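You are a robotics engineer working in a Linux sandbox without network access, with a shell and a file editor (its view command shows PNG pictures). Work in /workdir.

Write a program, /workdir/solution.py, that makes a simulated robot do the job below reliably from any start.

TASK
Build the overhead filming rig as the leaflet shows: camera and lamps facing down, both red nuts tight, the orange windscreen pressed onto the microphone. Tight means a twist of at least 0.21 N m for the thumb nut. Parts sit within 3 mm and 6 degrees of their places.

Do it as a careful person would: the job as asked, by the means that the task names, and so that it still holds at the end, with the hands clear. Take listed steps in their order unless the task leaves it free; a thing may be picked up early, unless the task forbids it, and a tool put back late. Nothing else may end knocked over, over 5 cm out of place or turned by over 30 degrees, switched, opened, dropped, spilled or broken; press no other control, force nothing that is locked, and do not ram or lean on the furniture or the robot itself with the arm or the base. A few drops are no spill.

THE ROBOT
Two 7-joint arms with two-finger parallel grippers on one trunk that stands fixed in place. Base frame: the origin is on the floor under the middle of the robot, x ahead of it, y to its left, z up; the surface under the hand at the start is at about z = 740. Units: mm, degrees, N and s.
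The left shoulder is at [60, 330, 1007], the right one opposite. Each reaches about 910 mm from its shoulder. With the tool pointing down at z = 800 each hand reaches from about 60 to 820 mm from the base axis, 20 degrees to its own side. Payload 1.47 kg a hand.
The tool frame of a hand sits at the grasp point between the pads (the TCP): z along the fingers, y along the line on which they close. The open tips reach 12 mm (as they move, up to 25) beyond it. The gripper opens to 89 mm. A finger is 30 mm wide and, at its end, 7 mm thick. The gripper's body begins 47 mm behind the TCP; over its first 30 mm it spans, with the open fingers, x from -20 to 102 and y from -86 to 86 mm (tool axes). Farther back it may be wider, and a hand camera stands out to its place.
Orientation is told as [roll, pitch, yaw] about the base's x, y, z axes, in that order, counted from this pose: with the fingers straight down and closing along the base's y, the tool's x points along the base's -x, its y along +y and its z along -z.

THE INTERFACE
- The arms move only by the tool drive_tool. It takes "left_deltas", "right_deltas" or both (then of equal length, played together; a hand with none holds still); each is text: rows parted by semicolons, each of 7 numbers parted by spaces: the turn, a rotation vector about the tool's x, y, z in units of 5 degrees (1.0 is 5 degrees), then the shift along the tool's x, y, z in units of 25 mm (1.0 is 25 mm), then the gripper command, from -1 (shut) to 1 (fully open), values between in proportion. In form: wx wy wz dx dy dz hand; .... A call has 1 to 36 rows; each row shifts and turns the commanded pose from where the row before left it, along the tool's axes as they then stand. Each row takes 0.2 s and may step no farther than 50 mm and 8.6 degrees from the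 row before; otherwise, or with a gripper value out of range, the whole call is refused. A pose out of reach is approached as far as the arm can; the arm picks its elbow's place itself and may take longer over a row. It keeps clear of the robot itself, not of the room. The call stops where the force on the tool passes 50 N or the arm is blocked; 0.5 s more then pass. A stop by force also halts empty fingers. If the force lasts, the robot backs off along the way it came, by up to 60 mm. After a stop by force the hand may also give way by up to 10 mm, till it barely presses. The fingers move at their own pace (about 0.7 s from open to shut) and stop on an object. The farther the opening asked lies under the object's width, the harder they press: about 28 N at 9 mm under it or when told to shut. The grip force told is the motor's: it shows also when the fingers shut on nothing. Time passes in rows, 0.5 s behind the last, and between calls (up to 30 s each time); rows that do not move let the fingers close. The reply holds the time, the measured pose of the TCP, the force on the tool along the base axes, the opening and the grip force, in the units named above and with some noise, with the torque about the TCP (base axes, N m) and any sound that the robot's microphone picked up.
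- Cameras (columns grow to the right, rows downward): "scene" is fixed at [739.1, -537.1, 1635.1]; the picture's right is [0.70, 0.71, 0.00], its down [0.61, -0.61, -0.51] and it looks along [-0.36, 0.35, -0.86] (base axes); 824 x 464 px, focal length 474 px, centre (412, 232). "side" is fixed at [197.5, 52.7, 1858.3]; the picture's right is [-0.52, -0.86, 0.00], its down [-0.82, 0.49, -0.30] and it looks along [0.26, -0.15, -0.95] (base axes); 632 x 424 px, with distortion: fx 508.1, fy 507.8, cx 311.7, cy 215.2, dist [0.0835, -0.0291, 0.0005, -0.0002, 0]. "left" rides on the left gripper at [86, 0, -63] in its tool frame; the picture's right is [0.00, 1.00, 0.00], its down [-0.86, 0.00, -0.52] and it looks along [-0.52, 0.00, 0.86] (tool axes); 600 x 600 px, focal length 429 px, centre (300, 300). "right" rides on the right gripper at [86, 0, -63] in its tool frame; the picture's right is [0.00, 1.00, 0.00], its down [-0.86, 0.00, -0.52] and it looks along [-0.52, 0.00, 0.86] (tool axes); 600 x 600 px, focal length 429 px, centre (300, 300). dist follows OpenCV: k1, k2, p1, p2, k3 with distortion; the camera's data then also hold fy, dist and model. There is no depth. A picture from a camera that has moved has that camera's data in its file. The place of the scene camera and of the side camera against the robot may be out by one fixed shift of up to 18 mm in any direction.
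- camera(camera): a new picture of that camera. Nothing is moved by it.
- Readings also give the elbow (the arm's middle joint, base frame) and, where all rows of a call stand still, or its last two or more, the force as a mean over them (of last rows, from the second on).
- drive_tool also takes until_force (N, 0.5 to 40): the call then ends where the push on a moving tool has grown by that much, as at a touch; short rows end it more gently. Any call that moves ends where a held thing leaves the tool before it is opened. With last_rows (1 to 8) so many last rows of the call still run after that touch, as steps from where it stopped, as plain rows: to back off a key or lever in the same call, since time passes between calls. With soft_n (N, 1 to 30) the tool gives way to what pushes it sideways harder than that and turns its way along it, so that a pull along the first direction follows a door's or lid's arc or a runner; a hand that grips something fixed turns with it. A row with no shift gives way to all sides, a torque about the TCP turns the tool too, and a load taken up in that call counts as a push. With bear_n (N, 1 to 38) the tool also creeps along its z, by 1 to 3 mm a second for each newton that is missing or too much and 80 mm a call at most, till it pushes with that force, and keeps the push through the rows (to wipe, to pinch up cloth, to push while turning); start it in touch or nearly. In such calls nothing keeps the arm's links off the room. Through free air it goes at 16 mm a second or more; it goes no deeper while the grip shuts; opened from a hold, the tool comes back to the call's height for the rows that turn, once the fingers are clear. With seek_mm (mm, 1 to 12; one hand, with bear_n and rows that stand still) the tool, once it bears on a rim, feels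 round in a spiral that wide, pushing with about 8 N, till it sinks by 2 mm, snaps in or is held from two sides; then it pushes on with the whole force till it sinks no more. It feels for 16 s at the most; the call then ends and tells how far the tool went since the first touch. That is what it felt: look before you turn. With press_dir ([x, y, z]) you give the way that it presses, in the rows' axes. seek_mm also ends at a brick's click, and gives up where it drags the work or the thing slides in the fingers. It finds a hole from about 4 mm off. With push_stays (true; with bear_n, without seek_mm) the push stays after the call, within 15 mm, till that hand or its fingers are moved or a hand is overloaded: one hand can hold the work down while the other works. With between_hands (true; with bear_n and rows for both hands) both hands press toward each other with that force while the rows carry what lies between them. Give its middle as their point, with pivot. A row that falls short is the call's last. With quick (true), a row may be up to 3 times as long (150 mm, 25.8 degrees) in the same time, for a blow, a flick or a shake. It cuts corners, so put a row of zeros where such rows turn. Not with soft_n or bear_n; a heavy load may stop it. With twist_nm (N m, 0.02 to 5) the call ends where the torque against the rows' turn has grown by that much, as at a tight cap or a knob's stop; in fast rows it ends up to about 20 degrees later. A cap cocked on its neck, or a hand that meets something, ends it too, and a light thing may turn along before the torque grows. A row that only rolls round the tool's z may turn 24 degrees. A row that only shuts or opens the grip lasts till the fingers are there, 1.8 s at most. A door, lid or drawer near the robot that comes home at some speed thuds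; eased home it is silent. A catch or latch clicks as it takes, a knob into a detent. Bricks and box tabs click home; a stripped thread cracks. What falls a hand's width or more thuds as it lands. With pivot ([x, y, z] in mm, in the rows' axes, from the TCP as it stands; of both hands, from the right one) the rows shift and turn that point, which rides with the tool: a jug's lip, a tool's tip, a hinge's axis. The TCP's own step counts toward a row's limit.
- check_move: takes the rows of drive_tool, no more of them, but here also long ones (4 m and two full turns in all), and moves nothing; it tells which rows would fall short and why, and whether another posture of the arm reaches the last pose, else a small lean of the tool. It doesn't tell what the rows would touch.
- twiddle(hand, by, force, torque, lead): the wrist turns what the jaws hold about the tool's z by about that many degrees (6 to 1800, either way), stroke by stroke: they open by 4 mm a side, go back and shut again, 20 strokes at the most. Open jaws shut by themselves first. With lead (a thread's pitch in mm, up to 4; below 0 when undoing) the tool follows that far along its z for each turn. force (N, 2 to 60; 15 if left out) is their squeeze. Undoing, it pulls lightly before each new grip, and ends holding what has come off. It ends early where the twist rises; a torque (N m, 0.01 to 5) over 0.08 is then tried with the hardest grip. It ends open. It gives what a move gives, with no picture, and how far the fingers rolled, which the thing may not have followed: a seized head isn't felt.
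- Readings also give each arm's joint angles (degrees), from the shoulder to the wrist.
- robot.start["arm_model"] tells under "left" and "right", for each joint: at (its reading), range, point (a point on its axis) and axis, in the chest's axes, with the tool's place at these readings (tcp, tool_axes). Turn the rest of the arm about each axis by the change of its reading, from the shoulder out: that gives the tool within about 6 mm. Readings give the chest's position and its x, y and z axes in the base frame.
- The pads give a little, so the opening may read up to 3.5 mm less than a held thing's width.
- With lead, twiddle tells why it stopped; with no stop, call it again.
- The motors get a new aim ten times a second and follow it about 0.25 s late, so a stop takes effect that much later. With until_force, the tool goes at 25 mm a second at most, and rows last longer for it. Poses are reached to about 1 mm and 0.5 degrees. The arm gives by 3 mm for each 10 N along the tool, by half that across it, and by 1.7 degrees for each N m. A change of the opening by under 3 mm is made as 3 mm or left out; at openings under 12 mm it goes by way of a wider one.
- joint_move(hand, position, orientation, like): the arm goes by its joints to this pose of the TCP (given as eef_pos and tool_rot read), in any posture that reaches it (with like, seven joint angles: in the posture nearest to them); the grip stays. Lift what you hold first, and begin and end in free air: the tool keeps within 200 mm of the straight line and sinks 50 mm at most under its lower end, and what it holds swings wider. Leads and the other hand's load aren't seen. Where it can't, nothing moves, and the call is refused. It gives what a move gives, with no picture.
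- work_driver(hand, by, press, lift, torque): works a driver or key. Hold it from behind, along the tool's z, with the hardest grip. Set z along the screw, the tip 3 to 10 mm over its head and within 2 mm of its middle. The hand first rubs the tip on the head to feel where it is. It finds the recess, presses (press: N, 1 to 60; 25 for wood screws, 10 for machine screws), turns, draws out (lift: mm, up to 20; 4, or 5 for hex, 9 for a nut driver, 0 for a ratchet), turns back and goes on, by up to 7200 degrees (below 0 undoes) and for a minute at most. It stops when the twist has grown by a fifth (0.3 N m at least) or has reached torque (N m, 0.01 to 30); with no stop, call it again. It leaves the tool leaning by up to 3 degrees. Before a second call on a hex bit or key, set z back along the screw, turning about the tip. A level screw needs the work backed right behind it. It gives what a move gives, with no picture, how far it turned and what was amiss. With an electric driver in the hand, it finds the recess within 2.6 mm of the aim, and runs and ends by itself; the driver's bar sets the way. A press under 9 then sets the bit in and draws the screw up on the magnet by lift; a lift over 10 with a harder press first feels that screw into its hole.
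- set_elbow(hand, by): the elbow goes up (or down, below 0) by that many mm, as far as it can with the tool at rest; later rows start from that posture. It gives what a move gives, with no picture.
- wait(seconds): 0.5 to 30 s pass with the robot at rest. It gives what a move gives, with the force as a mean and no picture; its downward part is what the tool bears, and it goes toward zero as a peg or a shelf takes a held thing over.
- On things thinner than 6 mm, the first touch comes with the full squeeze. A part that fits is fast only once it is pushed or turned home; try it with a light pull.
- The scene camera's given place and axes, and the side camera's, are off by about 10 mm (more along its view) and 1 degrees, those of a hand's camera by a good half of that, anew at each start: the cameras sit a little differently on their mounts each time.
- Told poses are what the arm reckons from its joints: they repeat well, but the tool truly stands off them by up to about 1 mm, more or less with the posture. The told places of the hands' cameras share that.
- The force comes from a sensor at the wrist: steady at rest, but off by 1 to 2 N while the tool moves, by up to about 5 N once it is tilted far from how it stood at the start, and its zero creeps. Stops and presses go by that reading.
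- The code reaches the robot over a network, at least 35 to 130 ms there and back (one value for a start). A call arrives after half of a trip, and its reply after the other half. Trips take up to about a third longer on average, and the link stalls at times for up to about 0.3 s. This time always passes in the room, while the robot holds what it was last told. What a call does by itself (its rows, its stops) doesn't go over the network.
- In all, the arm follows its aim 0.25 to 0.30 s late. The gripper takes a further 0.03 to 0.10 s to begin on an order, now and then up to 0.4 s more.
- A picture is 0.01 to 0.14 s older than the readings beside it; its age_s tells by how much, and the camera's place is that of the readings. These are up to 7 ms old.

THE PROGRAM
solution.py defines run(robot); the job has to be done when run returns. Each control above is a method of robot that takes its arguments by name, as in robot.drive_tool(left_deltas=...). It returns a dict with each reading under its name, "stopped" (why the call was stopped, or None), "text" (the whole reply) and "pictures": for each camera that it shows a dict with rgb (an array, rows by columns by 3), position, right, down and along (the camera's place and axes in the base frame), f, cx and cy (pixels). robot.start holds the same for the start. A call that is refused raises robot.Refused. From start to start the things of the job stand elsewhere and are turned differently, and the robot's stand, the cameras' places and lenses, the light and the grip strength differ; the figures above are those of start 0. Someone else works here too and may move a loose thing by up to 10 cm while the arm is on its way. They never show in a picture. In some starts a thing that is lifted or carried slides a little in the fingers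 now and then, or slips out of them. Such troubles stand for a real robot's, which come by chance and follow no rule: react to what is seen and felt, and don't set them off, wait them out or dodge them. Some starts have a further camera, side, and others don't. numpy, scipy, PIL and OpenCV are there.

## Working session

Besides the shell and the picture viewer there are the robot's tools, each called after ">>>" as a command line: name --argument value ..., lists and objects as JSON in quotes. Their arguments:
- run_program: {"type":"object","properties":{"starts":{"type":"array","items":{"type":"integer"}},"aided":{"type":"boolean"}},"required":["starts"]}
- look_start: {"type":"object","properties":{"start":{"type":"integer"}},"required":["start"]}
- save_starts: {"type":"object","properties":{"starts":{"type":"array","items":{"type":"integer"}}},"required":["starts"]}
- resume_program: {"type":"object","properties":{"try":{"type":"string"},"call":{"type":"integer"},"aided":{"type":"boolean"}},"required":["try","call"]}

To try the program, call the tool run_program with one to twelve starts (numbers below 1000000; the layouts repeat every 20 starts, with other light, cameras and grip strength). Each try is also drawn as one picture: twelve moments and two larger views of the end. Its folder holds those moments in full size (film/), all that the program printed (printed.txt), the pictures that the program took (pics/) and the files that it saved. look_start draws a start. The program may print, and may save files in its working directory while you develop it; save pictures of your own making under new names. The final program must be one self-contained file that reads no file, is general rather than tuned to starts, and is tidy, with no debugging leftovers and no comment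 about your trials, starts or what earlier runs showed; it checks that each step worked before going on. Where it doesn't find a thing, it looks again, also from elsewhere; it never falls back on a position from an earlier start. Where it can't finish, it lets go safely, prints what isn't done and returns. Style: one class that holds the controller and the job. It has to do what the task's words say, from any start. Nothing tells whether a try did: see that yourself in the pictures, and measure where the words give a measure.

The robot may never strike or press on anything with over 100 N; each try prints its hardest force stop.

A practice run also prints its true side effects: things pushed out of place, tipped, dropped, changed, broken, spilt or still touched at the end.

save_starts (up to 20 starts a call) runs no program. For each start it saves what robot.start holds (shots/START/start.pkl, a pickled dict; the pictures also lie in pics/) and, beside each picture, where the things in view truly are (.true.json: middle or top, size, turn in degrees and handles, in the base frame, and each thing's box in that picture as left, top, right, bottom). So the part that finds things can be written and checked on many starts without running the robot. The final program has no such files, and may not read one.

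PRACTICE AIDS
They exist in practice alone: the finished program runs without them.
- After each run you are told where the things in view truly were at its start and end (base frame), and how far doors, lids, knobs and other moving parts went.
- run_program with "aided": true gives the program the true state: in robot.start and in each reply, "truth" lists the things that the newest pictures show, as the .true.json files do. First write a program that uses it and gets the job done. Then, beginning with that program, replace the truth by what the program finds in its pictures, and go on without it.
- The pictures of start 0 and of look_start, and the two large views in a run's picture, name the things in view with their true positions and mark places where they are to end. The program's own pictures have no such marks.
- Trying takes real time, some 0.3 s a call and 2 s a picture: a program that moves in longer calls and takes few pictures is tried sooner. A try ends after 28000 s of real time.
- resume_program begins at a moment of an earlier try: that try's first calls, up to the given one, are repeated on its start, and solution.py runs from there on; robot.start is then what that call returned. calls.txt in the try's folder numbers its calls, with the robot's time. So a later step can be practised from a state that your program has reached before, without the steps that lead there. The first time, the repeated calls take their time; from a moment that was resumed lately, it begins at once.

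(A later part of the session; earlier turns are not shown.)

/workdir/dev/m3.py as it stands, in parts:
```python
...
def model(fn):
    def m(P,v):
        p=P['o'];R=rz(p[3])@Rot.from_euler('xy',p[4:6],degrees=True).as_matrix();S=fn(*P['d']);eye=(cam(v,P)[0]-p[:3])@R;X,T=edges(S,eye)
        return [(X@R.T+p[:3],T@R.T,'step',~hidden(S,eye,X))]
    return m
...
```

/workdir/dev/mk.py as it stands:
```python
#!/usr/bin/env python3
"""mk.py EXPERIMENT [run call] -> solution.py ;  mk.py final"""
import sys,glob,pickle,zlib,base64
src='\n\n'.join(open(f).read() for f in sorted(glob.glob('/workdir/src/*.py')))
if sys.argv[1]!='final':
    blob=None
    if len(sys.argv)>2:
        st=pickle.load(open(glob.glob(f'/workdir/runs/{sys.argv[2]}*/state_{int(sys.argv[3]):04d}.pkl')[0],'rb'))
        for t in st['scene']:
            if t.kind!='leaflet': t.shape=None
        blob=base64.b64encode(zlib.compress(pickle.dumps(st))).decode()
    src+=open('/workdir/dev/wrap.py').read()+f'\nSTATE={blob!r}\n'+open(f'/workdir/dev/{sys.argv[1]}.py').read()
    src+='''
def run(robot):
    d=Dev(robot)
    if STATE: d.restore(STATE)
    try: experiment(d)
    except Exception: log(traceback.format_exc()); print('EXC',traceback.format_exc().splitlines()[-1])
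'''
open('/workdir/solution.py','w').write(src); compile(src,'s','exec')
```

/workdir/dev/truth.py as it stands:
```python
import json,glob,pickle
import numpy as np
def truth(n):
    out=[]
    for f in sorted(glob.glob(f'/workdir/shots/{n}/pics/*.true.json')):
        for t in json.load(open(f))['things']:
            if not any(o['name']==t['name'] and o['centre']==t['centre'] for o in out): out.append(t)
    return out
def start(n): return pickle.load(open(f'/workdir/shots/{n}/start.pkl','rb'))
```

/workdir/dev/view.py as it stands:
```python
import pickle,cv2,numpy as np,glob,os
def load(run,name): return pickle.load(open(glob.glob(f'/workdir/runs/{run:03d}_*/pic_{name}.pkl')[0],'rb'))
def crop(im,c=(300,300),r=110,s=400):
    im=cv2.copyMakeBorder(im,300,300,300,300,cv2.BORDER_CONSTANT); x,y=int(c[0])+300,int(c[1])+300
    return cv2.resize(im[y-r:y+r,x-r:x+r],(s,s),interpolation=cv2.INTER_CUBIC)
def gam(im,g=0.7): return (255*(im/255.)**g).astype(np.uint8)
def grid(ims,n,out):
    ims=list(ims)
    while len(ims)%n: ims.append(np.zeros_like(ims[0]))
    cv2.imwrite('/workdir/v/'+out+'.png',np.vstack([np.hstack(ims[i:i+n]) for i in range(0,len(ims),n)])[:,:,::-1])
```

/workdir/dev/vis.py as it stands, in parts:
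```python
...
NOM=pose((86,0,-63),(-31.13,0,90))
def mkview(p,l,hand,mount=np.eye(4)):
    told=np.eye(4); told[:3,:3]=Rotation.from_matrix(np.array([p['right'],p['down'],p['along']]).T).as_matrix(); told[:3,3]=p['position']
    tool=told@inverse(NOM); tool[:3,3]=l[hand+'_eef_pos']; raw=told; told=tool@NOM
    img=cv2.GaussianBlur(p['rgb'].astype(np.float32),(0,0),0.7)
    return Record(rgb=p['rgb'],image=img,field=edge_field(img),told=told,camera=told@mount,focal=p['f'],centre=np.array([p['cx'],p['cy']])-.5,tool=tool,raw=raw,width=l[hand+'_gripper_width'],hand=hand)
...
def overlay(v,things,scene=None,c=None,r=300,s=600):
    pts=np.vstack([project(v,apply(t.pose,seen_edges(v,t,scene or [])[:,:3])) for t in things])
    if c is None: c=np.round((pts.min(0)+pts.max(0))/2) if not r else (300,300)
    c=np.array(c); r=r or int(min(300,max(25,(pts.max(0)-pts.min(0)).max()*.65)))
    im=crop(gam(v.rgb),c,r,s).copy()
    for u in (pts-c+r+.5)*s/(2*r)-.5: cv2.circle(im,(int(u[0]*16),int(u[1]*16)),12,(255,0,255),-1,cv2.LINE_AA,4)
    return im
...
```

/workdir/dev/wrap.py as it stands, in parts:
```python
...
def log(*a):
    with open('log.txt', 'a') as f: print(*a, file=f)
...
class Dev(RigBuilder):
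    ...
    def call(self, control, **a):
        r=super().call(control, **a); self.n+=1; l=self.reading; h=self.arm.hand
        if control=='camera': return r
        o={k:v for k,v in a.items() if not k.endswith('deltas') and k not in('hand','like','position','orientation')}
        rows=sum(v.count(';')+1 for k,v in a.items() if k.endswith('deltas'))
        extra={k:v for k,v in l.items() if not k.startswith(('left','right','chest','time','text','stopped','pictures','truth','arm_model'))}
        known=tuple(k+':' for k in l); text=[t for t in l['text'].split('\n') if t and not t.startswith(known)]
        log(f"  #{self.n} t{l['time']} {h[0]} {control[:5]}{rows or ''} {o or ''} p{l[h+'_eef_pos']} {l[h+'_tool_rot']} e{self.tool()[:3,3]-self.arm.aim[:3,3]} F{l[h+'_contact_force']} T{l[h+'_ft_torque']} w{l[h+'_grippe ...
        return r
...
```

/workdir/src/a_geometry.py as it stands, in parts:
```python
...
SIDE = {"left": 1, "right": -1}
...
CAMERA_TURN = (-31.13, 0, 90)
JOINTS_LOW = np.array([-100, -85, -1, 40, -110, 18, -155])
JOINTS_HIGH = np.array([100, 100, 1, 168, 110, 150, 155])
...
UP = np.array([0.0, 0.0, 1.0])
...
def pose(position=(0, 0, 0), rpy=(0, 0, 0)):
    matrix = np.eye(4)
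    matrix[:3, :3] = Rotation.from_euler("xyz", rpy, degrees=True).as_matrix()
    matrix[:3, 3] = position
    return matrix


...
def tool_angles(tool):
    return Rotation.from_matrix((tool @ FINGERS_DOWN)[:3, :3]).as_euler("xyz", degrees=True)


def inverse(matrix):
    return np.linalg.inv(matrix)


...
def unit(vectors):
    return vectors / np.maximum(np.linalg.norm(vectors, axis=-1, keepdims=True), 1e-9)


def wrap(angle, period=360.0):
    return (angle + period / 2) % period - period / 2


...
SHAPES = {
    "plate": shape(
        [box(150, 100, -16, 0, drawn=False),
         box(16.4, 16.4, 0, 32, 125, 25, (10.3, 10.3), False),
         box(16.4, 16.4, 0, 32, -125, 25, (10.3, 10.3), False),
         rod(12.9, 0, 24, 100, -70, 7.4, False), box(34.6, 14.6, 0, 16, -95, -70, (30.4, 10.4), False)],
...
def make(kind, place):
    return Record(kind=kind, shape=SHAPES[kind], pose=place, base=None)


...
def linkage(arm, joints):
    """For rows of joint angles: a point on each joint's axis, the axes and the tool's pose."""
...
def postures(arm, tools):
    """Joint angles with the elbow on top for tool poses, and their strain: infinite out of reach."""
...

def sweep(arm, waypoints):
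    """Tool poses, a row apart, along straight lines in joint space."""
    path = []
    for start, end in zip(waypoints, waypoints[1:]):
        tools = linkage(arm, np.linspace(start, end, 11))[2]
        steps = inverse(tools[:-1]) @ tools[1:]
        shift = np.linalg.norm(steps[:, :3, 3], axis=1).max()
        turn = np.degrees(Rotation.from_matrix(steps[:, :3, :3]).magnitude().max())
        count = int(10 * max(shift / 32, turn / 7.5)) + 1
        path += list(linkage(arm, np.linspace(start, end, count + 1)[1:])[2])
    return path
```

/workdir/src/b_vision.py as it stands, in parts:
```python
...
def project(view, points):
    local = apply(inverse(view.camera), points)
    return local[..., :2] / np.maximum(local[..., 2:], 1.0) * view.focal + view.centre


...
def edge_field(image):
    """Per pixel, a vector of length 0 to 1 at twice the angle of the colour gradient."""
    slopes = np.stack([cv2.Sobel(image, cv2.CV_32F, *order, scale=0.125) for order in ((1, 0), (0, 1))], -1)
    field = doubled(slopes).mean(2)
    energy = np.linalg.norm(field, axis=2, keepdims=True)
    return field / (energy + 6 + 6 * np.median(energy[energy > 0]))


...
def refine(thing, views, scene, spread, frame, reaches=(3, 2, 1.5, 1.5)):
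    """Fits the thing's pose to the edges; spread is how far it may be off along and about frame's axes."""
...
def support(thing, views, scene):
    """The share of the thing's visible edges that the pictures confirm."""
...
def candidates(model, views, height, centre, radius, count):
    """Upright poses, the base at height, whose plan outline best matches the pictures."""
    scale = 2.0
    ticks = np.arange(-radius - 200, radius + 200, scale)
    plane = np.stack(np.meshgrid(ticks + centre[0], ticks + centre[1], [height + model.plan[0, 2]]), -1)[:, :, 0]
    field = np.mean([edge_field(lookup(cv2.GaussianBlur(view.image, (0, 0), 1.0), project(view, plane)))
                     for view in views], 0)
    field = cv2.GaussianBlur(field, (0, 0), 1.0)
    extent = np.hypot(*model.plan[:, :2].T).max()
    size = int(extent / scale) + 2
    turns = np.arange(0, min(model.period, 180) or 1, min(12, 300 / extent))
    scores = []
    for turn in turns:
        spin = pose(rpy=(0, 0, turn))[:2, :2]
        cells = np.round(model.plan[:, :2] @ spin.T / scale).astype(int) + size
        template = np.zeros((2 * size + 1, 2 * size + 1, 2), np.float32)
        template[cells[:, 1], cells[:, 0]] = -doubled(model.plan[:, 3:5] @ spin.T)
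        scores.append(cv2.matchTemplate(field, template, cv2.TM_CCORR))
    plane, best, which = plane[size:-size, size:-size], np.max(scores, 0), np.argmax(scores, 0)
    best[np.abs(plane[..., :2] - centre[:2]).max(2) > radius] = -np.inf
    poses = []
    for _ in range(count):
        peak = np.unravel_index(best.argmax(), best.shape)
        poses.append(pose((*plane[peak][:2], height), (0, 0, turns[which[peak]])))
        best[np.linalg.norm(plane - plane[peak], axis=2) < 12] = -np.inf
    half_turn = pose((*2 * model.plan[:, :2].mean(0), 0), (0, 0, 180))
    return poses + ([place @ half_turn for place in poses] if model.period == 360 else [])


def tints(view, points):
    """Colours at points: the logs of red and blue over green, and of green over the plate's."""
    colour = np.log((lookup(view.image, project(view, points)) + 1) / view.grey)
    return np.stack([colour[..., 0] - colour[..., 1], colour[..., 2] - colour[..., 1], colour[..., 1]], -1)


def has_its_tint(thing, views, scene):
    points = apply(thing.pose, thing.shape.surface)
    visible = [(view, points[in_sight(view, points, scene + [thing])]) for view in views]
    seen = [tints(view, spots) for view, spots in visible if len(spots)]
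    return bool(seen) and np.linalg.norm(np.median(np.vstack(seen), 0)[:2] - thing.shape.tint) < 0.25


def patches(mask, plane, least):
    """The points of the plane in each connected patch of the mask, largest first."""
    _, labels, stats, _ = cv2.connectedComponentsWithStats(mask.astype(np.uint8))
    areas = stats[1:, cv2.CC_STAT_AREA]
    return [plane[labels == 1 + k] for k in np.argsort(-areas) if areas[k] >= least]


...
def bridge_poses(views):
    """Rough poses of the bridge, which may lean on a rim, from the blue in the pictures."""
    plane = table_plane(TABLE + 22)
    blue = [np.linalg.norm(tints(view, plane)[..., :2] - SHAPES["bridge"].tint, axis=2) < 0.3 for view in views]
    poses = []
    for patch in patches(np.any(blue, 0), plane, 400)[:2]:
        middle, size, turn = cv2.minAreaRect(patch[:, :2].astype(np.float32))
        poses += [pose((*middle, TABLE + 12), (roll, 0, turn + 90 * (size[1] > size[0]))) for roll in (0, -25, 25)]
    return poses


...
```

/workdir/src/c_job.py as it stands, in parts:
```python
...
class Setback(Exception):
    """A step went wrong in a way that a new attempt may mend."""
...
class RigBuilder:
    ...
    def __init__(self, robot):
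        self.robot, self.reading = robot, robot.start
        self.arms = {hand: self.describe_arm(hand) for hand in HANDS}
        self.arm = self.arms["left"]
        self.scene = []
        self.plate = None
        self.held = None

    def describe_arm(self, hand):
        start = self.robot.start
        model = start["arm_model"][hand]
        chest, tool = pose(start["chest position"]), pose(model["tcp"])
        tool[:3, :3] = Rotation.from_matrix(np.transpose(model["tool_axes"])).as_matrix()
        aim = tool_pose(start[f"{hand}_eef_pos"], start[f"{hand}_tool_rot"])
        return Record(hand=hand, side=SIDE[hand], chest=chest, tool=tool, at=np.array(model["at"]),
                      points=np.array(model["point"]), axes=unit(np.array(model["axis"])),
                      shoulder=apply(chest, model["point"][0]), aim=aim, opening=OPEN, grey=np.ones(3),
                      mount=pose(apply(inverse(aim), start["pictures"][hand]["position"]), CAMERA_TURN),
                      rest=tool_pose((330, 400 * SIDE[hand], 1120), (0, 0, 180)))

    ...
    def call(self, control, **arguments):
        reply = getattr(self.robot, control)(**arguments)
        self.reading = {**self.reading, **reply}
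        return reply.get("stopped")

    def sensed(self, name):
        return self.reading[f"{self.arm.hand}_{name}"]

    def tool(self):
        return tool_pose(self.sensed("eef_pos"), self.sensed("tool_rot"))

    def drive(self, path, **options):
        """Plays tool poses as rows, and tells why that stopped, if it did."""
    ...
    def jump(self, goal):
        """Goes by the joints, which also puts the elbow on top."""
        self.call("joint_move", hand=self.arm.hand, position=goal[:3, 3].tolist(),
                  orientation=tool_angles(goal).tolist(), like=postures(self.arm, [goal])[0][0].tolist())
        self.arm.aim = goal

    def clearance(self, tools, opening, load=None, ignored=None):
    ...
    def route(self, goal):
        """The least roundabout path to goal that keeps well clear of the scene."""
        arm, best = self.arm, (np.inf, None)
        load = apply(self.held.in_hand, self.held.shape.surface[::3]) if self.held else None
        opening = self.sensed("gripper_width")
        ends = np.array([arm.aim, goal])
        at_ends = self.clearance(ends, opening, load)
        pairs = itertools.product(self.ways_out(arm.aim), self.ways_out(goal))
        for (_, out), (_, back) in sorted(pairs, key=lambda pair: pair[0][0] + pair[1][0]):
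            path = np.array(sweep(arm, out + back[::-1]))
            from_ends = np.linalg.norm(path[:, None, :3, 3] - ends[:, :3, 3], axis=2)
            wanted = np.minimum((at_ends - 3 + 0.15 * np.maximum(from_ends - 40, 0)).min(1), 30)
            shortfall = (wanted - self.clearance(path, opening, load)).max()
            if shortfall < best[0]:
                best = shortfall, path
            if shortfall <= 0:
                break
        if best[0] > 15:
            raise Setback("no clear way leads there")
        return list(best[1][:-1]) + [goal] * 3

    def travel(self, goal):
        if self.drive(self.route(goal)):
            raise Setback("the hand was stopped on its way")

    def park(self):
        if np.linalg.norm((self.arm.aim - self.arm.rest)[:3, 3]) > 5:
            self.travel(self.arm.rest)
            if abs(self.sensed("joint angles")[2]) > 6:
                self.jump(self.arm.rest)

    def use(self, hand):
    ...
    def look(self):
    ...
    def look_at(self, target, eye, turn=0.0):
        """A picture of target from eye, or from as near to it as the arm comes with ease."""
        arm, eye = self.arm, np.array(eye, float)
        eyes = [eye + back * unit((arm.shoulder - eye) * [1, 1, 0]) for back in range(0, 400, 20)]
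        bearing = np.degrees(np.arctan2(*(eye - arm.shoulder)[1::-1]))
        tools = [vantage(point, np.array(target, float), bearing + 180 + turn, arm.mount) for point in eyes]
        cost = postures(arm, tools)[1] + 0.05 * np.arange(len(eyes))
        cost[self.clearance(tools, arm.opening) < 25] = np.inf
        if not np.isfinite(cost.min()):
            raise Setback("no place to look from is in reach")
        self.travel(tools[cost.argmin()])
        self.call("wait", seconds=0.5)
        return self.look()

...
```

```bash
cd /workdir; cat > dev/lg <<'E'
#!/bin/bash
# lg [run-prefix] : log of the newest (or given) run
d=$(ls -d /workdir/runs/${1}* | tail -1); cat $d/log.txt
E
chmod +x dev/lg; dev/lg | grep -v '^  #' | cut -c1-260
```

```text
mount d[ 9.6 -4.2 -7.8] r[ 0.4 -0.   0.2] plate [450.4 -27.1 756.9] [   0.     0.  -175.8]
spot frame tray [0.2, 0.19, 0.61, 0.38] ['[407.8 228.4 740.7] [ -0.    0.  -88.4]'] 2.9s
spot bridge [0.82, 0.82, 0.82] ['[474.9 365.4 749.1] [-19.    0.2   1.6]'] 1.0s
spot post [0.64, 0.66, 0.65, 0.66, 0.2, 0.12, 0.07, 0.12] ['[518.7 211.3 743.7] [-0.   0.   0.9]', '[520.4 146.5 743.8] [-0.   0.   1.2]'] 2.5s
spot microphone [0.5, 0.14, 0.06, 0.12, 0.14] ['[430.7 144.8 744.6] [ -0.    0.  -88.4]'] 1.9s
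spot windscreen [0.66] ['[378.5 207.7 744.3] [-0. -0.  0.]'] 1.5s
spot nut [0.87] ['[293.6 210.1 745.5] [ 0. -0.  0.]'] 1.1s
Traceback (most recent call last):
  File "solution.py", line 1105, in run
    try: experiment(d)
         ~~~~~~~~~~^^^
  File "solution.py", line 1097, in experiment
    d.survey(); d.save('survey'); p=d.plate
    ~~~~~~~~^^
  File "solution.py", line 929, in survey
    self.take_stock()
    ~~~~~~~~~~~~~~~^^
  File "solution.py", line 908, in take_stock
    views = self.look_around(centre + offset)
  File "solution.py", line 868, in look_around
    return [self.look_at((centre[0] + dx, centre[1] + dy, TABLE), (centre[0] + ex, centre[1] + ey, 1200))
            ~~~~~~~~~~~~^^^^^^^^^^^^^^^^^^^^^^^^^^^^^^^^^^^^^^^^^^^^^^^^^^^^^^^^^^^^^^^^^^^^^^^^^^^^^^^^^
  File "solution.py", line 795, in look_at
    self.travel(tools[cost.argmin()])
    ~~~~~~~~~~~^^^^^^^^^^^^^^^^^^^^^^
  File "solution.py", line 758, in travel
    raise Setback("the hand was stopped on its way")
<run_path>.Setback: the hand was stopped on its way
```

```bash
cd /workdir; dev/lg | grep '^  #' | cut -c1-420; wc -l src/*
```

```text
  #1 t1.8 l drive6  p[520.8, 21.6, 1119.5] [0.0, 0.0, 0.2] e[ 0.1  0.3 -0.5] F[0.1, 0.0, -0.2] T[0.0, 0.0, 0.0] w88.8 J[13, 19, 27, 68, -9, 93, -140]  
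  #2 t3.4 r drive5  p[399.5, -355.4, 1119.5] [0.0, 0.0, -0.1] e[ 0.  -0.3 -0.5] F[-0.2, 0.1, -0.3] T[-0.02, -0.02, -0.01] w88.8 J[-56, -34, 35, 115, 19, 93, 155]  
  #3 t7.4 r joint  p[330.2, -399.6, 1120.5] [-0.1, 0.2, -180.0] e[-69.3 -44.5   0.5] F[-0.2, 0.0, -0.1] T[0.0, -0.03, 0.0] w88.8 J[-13, -37, 0, 124, 0, 92, -13]  
  #4 t10.7 l joint  p[329.6, 399.8, 1120.1] [-0.1, 0.3, -179.9] e[-191.1  378.5    0.1] F[0.0, 0.0, 0.0] T[-0.01, 0.0, 0.0] w88.8 J[-14, -37, 0, 124, 0, 92, -14]  
  #5 t14.7 l drive17  p[498.4, 56.7, 1130.1] [0.9, 34.4, 148.7] e[-0.3 -0.4  0.5] F[0.3, -0.1, 0.4] T[0.03, 0.06, 0.0] w88.8 J[6, -18, 22, 121, 13, 41, -9]  
  #6 t15.7 l wait {'seconds': 0.5} p[498.4, 56.9, 1130.1] [0.9, 34.4, 148.7] e[-0.3 -0.2  0.5] F[0.4, 0.0, 0.2] T[0.01, 0.07, -0.02] w88.8 J[6, -18, 22, 121, 13, 41, -9]  
  #7 picture
  #8 t19.9 l drive15  p[473.1, 47.6, 985.0] [-2.5, 40.5, 66.7] e[-0.  -0.4  0.3] F[-0.2, -0.1, 0.0] T[0.0, -0.02, 0.02] w88.8 J[9, 5, 8, 115, 43, 68, -114]  {'taken': ''}
  #9 t21.0 l wait {'seconds': 0.5} p[473.0, 47.6, 985.1] [-2.5, 40.5, 66.7] e[-0.1 -0.4  0.4] F[-0.2, -0.3, -0.2] T[0.0, -0.01, 0.01] w88.8 J[9, 5, 8, 115, 43, 68, -114]  {'taken': ''}
  #10 picture
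  #11 t24.7 l drive14  p[479.2, -58.8, 1007.9] [0.2, 13.2, 137.1] e[-0.1 -0.1  0.3] F[0.1, -0.1, 0.0] T[0.01, 0.03, 0.0] w88.8 J[31, 8, 12, 103, -2, 54, 1]  {'taken': ''}
  #12 t25.8 l wait {'seconds': 0.5} p[479.2, -58.7, 1007.9] [0.2, 13.2, 137.1] e[-0.1 -0.   0.3] F[0.3, 0.0, 0.2] T[0.01, 0.05, 0.0] w88.8 J[31, 8, 12, 103, -2, 54, 1]  {'taken': ''}
  #13 picture
  #14 t29.6 l drive14  p[373.6, -61.6, 984.6] [2.5, 40.6, -152.4] e[-0.2 -0.6 -0.1] F[0.8, 0.2, 0.2] T[-0.02, 0.11, 0.03] w88.8 J[52, 5, 15, 114, -45, 69, 115]  {'taken': ''}
  #15 t30.7 l wait {'seconds': 0.5} p[373.7, -61.5, 984.5] [2.4, 40.6, -152.4] e[-0.1 -0.5 -0.2] F[1.1, 0.2, 0.4] T[-0.04, 0.16, 0.03] w88.8 J[52, 5, 15, 114, -45, 69, 115]  {'taken': ''}
  #16 picture
  #17 t35.5 l drive18  p[368.9, 271.6, 1090.6] [-1.7, 36.8, 166.4] e[ 0.2 -0.8  0.4] F[0.8, 0.0, 0.4] T[0.0, 0.12, 0.0] w88.8 J[41, -68, -19, 155, -33, 58, 24]  {'taken': ''}
  #18 t36.5 l wait {'seconds': 0.5} p[368.9, 271.7, 1090.4] [-1.7, 36.7, 166.5] e[ 0.2 -0.7  0.2] F[0.6, 0.4, 0.5] T[-0.05, 0.11, -0.04] w88.8 J[41, -68, -19, 155, -33, 58, 24]  {'taken': ''}
  #19 picture
  #20 t38.5 l drive6  p[446.7, 330.7, 1093.4] [7.1, 31.9, -175.9] e[0.5 0.  0.4] F[0.6, 0.0, 0.5] T[0.01, 0.12, 0.0] w88.8 J[40, -51, -31, 143, -33, 53, 27]  {'taken': ''}
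  #21 t39.5 l wait {'seconds': 0.5} p[446.6, 330.5, 1093.4] [7.1, 31.9, -176.0] e[ 0.4 -0.2  0.4] F[0.6, 0.2, 0.5] T[-0.03, 0.11, -0.02] w88.8 J[40, -52, -31, 143, -33, 53, 27]  {'taken': ''}
  #22 picture
  #23 t41.9 l drive8  p[569.1, 218.8, 1103.0] [-7.6, 23.3, 161.6] e[ 0.  -0.8  0.5] F[0.7, -0.2, 0.0] T[0.03, 0.11, 0.02] w88.8 J[61, -13, -42, 113, -20, 55, 10]  {'taken': ''}
  #24 t42.9 l wait {'seconds': 0.5} p[569.0, 219.0, 1103.1] [-7.5, 23.3, 161.6] e[-0.1 -0.6  0.6] F[0.6, 0.0, 0.3] T[0.01, 0.1, 0.02] w88.8 J[61, -13, -42, 113, -20, 55, 10]  {'taken': ''}
  #25 picture
  #26 t57.3 l drive15  p[307.6, 292.3, 1102.5] [-2.6, 35.7, 167.4] e[11.7 -3.5 12.3] F[0.7, 0.0, 0.5] T[0.01, 0.13, 0.01] w88.8 J[43, -82, -13, 155, -31, 74, 26] stopped in row 14 (left hand): the arm was blocked (forearm on something outside); the commanded pose is now the measured one {'taken': '', 'the left forearm leant on something, up to 25 N': '', 'stops so far': 1} the left forearm leant on something, up to 2
  335 src/a_geometry.py
  237 src/b_vision.py
  458 src/c_job.py
 1030 total
```

```bash
cd /workdir; python3 - <<'E'
s=open('src/a_geometry.py').read()
s=s.replace("[-100, -85, -1, 40,","[-100, -48, -1, 40,")
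a=s.index("def sweep(")
s=s[:a]+'''def sweep(arm, waypoints):
    """Tool poses close together along straight lines in joint space."""
    legs = [np.linspace(start, end, int(np.abs((end - start) * [1, 1, 1, 1, 0.6, 0.6, 0.4]).max() / 2.5) + 2)
            for start, end in zip(waypoints, waypoints[1:])]
    return linkage(arm, np.vstack(legs))[2]
'''
open('src/a_geometry.py','w').write(s)
s=open('src/b_vision.py').read()
s=s.replace('''    plane, best, which = plane[size:-size, size:-size], np.max(scores, 0), np.argmax(scores, 0)
''','''    plane, best, which = plane[size:-size, size:-size], np.max(scores, 0), np.argmax(scores, 0)
    best *= cv2.blur(tinted(views, plane, model).astype(np.float32), (17, 17)) > 0.15
''')
s=s.replace('''def has_its_tint(''','''def tinted(views, plane, model):
    return np.any([np.linalg.norm(tints(view, plane)[..., :2] - model.tint, axis=2) < 0.25 for view in views], 0)


def has_its_tint(''')
s=s.replace('''    blue = [np.linalg.norm(tints(view, plane)[..., :2] - SHAPES["bridge"].tint, axis=2) < 0.3 for view in views]
''','').replace("patches(np.any(blue, 0), plane, 400)",'patches(tinted(views, plane, SHAPES["bridge"]), plane, 400)')
open('src/b_vision.py','w').write(s)
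s=open('src/c_job.py').read()
s=s.replace("(330, 400 * SIDE[hand], 1120)","(370, 400 * SIDE[hand], 1120)")
s=s.replace('''        self.call("joint_move", hand=self.arm.hand, position=goal[:3, 3].tolist(),
                  orientation=tool_angles(goal).tolist(), like=postures(self.arm, [goal])[0][0].tolist())
        self.arm.aim = goal
''','''        arm = self.arm
        joints = postures(arm, [arm.aim, goal])[0]
        try:
            stopped = self.call("joint_move", hand=arm.hand, position=goal[:3, 3].tolist(),
                                orientation=tool_angles(goal).tolist(), like=joints[1].tolist())
            arm.aim = self.tool() if stopped else goal
        except self.robot.Refused:
            stopped = self.drive(sweep(arm, joints))
        if stopped:
            raise Setback("the hand was stopped on its way")
''')
s=s.replace("path = np.array(sweep(arm, out + back[::-1]))","path = sweep(arm, out + back[::-1])").replace("best = shortfall, path","best = shortfall, out[1:] + back[::-1]").replace("return list(best[1][:-1]) + [goal] * 3","return list(linkage(arm, np.array(best[1]))[2][:-1]) + [goal]")
s=s.replace('''        if self.drive(self.route(goal)):
            raise Setback("the hand was stopped on its way")
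''','''        for waypoint in self.route(goal):
            self.jump(waypoint)
''').replace('''            if abs(self.sensed("joint angles")[2]) > 6:
                self.jump(self.arm.rest)
''','').replace("The least roundabout path to goal that keeps well clear","Waypoints of the least roundabout way to goal that keeps well clear")
s=s.replace('''        arm = self.arm
        self.call("camera"''','''        arm = self.arm
        self.call("wait", seconds=0.5)
        self.call("camera"''').replace('''        self.call("wait", seconds=0.5)
        return self.look()''','''        return self.look()''')
s=s.replace('''        eyes = [eye + back * unit((arm.shoulder - eye) * [1, 1, 0]) for back in range(0, 400, 20)]
''','''        out = unit((eye - arm.shoulder) * [1, 1, 0])
        eyes = [eye + shift * out - drop * UP for shift in range(-300, 160, 30) for drop in (0, 40)]
''').replace("0.05 * np.arange(len(eyes))","np.linalg.norm(eyes - eye, axis=1) / 200")
open('src/c_job.py','w').write(s)
s=open('dev/wrap.py').read()
s=s.replace("r=super().call(control, **a); self.n+=1;","""try: r=super().call(control, **a)
        except self.robot.Refused as e: log('REFUSED',control,e); raise
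        self.n+=1;""").replace("        if control=='camera': return r\n","        if control=='camera' or a=={'seconds':.5}: return r\n")
s=s.replace("extra={k:v for k,v in l.items() if not k.startswith(('left','right','chest','time','text','stopped','pictures','truth','arm_model'))}","extra=''").replace("known=tuple(k+':' for k in l)","known=('left_','right_','chest','time:')").replace("e{self.tool()[:3,3]-self.arm.aim[:3,3]}","e{self.tool()[:3,3]-(a.get('position') or self.arm.aim[:3,3])}").replace("l['stopped'] or '', extra or '', *[t for t in text if not l['stopped'] or l['stopped'] not in t])","*text)")
open('dev/wrap.py','w').write(s)
E
dev/mk.py e1
```

```text
(no output)
```

>>> run_program --starts '[0]' --aided true

```text
start 0: the program ran to its end; ended at 111 s after 71 calls; force stops 0; side effects: none; picture: runs/013_start0/film.png
truly, at the start (base frame, mm): filming plate middle [450.0, -28.0, 764.0], turned -176.0 degrees; camera bridge middle [477.0, 367.0, 757.0], turned 1.0 degrees; square post middle [520.0, 210.0, 833.0], turned -89.0 degrees; lamp diffuser middle [383.0, -296.0, 756.0], turned -85.0 degrees; puck lamp middle [488.0, -287.0, 764.0], turned -85.0 degrees; square post middle [521.0, 145.0, 833.0], turned -89.0 degrees; lamp diffuser middle [389.0, -371.0, 756.0], turned -85.0 degrees; puck lamp middle [494.0, -362.0, 764.0], turned -85.0 degrees; video camera middle [285.0, -324.0, 765.0], turned -85.0 degrees; camera battery middle [295.0, -439.0, 759.0], turned -85.0 degrees; sound recorder middle [449.0, -441.0, 770.0], turned 5.0 degrees; microphone middle [431.0, 143.0, 784.0], turned -89.0 degrees; thumb nut middle [294.0, 210.0, 752.0], turned -89.0 degrees; thumb nut middle [296.0, 142.0, 752.0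], turned -89.0 degrees; microphone windscreen middle [380.0, 207.0, 761.0], turned -89.0 degrees; camera tray middle [394.0, -370.0, 748.0], turned -85.0 degrees
truly, at the end (base frame, mm): filming plate middle [450.0, -28.0, 764.0], turned -176.0 degrees; camera bridge middle [477.0, 367.0, 757.0], turned 1.0 degrees; square post middle [520.0, 210.0, 833.0], turned -89.0 degrees; lamp diffuser middle [383.0, -296.0, 756.0], turned -85.0 degrees; puck lamp middle [488.0, -287.0, 764.0], turned -85.0 degrees; square post middle [521.0, 145.0, 833.0], turned -89.0 degrees; lamp diffuser middle [389.0, -371.0, 756.0], turned -85.0 degrees; puck lamp middle [494.0, -362.0, 764.0], turned -85.0 degrees; video camera middle [285.0, -324.0, 765.0], turned -85.0 degrees; camera battery middle [295.0, -439.0, 759.0], turned -85.0 degrees; sound recorder middle [449.0, -441.0, 770.0], turned 5.0 degrees; microphone middle [431.0, 143.0, 784.0], turned -89.0 degrees; thumb nut middle [294.0, 210.0, 752.0], turned -89.0 degrees; thumb nut middle [296.0, 142.0, 752.0], turned -89.0 degrees; microphone windscreen middle [380.0, 207.0, 761.0], turned -89.0 degrees; camera tray middle [394.0, -370.0, 748.0], turned -85.0 degrees
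EXC <run_path>.Setback: no place to look from is in reach
```

```bash
cd /workdir; dev/lg | grep -v '^  #' | cut -c1-230
```

```text
mount d[ 9.6 -4.2 -7.8] r[ 0.3 -0.   0.2] plate [450.2 -27.1 756.7] [   0.     0.  -175.8]
spot frame tray [0.18, 0.17, 0.6, 0.35] ['[407.8 228.2 740.7] [ -0.    0.  -88.3]'] 1.7s
spot bridge [0.8, 0.8, 0.8] ['[475.  365.3 749.2] [-19.    0.2   1.6]'] 0.7s
spot post [0.67, 0.71, 0.66, 0.71, 0.08, 0.1, 0.07, 0.25] ['[518.8 211.2 743.7] [0. 0. 1.]', '[520.6 146.3 743.7] [ -0.    0.  -88.4]'] 2.1s
spot microphone [0.48, 0.19, 0.15, 0.18] [] 1.7s
spot windscreen [0.72, 0.25, 0.67, 0.18] ['[378.5 207.4 744.5] [-0.  0.  0.]'] 1.4s
spot nut [0.81, 0.34, 0.67, 0.13, 0.76] ['[292.9 210.2 744.3] [ 0. -0. -0.]', '[293.9 141.8 743.6] [ 0. -0. -0.]'] 1.0s
spot microphone [0.45, 0.23, 0.21, 0.17, 0.11, 0.11] [] 1.7s
spot microphone [0.45, 0.25, 0.08, 0.16, 0.08] [] 1.8s
mount d[-1.1 -0.2 -4.8] r[ 0.1 -0.1  0.2] plate [450.1 -28.3 756.2] [   0.     0.  -175.9]
spot camera tray [0.45, 0.35, 0.76, 0.46] ['[ 394.3 -370.5  740.4] [ -0.  -0. -85.]'] 2.6s
spot recorder [0.77, 0.43, 0.73, 0.42, 0.25] ['[ 448.2 -441.6  743. ] [0.  0.  5.7]'] 1.9s
spot diffuser [0.81, 0.8, 0.33, 0.35, 0.76, 0.65] ['[ 382.4 -296.6  743.7] [-0.  0. -0.]'] 1.9s
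spot lamp [0.49, 0.53, 0.86, 0.86, 0.25, 0.29] ['[ 487.2 -287.5  742.7] [ 0.  0. -0.]', '[ 493.6 -362.3  743. ] [-0.  0. -0.]'] 1.9s
spot camera [0.73, 0.25, 0.39, 0.24, 0.22, 0.27] ['[ 284.6 -325.2  744.7] [-0.   0.  95.1]'] 2.3s
spot battery [0.69, 0.69, 0.44, 0.33] ['[ 294.7 -439.6  744.5] [-0.   0.  95.2]'] 1.7s
spot diffuser [0.81, 0.8, 0.55, 0.32, 0.58, 0.47] [] 1.9s
Traceback (most recent call last):
  File "solution.py", line 1111, in run
    try: experiment(d)
         ~~~~~~~~~~^^^
  File "solution.py", line 1103, in experiment
    d.survey(); d.save('survey'); p=d.plate
    ~~~~~~~~^^
  File "solution.py", line 933, in survey
    self.take_stock()
    ~~~~~~~~~~~~~~~^^
  File "solution.py", line 912, in take_stock
    views = self.look_around(centre + offset)
  File "solution.py", line 872, in look_around
    return [self.look_at((centre[0] + dx, centre[1] + dy, TABLE), (centre[0] + ex, centre[1] + ey, 1200))
            ~~~~~~~~~~~~^^^^^^^^^^^^^^^^^^^^^^^^^^^^^^^^^^^^^^^^^^^^^^^^^^^^^^^^^^^^^^^^^^^^^^^^^^^^^^^^^
  File "solution.py", line 799, in look_at
    raise Setback("no place to look from is in reach")
<run_path>.Setback: no place to look from is in reach
```

```bash
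cd /workdir; cat >> dev/vis.py <<'E'
def dump(run,n):
    d=pickle.load(open(glob.glob(f'/workdir/runs/{run}*/view_{n:04d}.pkl')[0],'rb')); v=Record(**d['view']); v.rgb=cv2.imdecode(d['png'],1)
    v.image=cv2.GaussianBlur(v.rgb.astype(np.float32),(0,0),0.7); v.field=edge_field(v.image); v.scene=[make(*x) for x in d['scene']]; v.held=d['held']; v.truth=d['truth']; return v
def views(run): return sorted(int(f[-8:-4]) for f in glob.glob(f'/workdir/runs/{run}*/view_*.pkl'))
E
cat > /tmp/a.py <<'E'
exec(open('/workdir/dev/vis.py').read())
from view import load
a=dump('013',views('013')[5]); b=dump('013',views('013')[-1]); mount={'left':inverse(a.tool)@a.camera,'right':inverse(b.tool)@b.camera}
import os
print(sorted(f[4:-4] for r in ('003','006') for f in os.listdir(glob.glob(f'runs/{r}*')[0]) if f.startswith('pic_')))
scene=b.scene+[make('microphone',pose((430.7,144.8,744))),make('diffuser',pose((388.7,-371.5,744)))]
ims=[]
for kind,nm,h in (('microphone','mic','left'),('windscreen','wind','left'),('nut','nut','left'),('diffuser','dif','right'),('lamp','lamp','right'),('camera','cam','right'),('battery','bat','right'),('recorder','rec','right')):
    vs=[]
    for run in (3,6):
        for sfx in ('top','a','b','0','1','2'):
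            try: p,l,t=load(run,f'{nm}_{sfx}')
            except Exception: continue
            vs.append(mkview(p,l,h,inverse(NOM)@mount[h]))
    th=min([t for t in scene if t.kind==kind],key=lambda t:np.linalg.norm(project(vs[0],t.pose[:3,3])-300)); o=[t for t in scene if t is not th]
    refine(th,vs,o,[2,2,2,0,0,1],th.pose,(5,3,2,2)); print(kind,len(vs),th.pose[:3,3],[round(support(th,[v],o),2) for v in vs])
    ims+=[overlay(v,[th],o,r=0,s=480) for v in vs[-2:]]
grid(ims,4,'out')
E
python3 /tmp/a.py
```

```text
['Pl0', 'Pl1', 'Pl2', 'Pl3', 'Pl4', 'Pl5', 'Pl6', 'Pl7', 'Pr0', 'Pr1', 'Pr2', 'Pr3', 'Pr4', 'Pr5', 'Pr6', 'Pr7', 'bat_0', 'bat_1', 'bat_2', 'bat_a', 'bat_b', 'bat_top', 'bridge_0', 'bridge_1', 'bridge_2', 'bridge_3', 'bridge_a', 'bridge_b', 'bridge_top', 'cam_0', 'cam_1', 'cam_2', 'cam_a', 'cam_b', 'cam_top', 'dif_0', 'dif_1', 'dif_2', 'dif_a', 'dif_b', 'dif_top', 'lamp_0', 'lamp_1', 'lamp_2', 'lamp_a', 'lamp_b', 'lamp_top', 'mic_0', 'mic_1', 'mic_2', 'mic_a', 'mic_top', 'nut_0', 'nut_1', 'nut_2', 'nut_a', 'nut_top', 'plate_a', 'plate_top', 'post_0', 'post_1', 'post_2', 'post_3', 'post_a', 'post_top', 'rec_0', 'rec_1', 'rec_2', 'rec_a', 'rec_b', 'rec_top', 's1_0', 's1_1', 's1_2', 's1_a', 's1_top', 's2_0', 's2_1', 's2_2', 's2_a', 's2_top', 's3_0', 's3_1', 's3_2', 's3_a', 's3_top', 's4_0', 's4_1', 's4_2', 's4_a', 's4_top', 'tray_top', 'wind_0', 'wind_1', 'wind_2', 'wind_a', 'wind_top']
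microphone 5 [431.01 144.05 744.14] [np.float64(0.39), np.float64(0.53), np.float64(0.4), np.float64(0.55), np.float64(0.5)]
windscreen 5 [379.21 207.38 744.73] [np.float64(0.52), np.float64(0.76), np.float64(0.67), np.float64(0.77), np.float64(0.74)]
nut 5 [293.62 210.27 744.72] [np.float64(0.56), np.float64(0.62), np.float64(0.65), np.float64(0.67), np.float64(0.62)]
diffuser 6 [ 389.05 -371.05  744.12] [np.float64(0.74), np.float64(0.7), np.float64(0.74), np.float64(0.83), np.float64(0.7), np.float64(0.64)]
lamp 6 [ 493.75 -362.2   743.65] [np.float64(0.81), np.float64(0.66), np.float64(0.68), np.float64(0.69), np.float64(0.73), np.float64(0.36)]
camera 6 [ 284.91 -324.42  744.53] [np.float64(0.67), np.float64(0.7), np.float64(0.66), np.float64(0.77), np.float64(0.69), np.float64(0.75)]
battery 6 [ 294.48 -439.06  743.85] [np.float64(0.58), np.float64(0.8), np.float64(0.75), np.float64(0.73), np.float64(0.73), np.float64(0.76)]
recorder 6 [ 448.15 -441.3   742.92] [np.float64(0.67), np.float64(0.76), np.float64(0.67), np.float64(0.72), np.float64(0.71), np.float64(0.6)]
```

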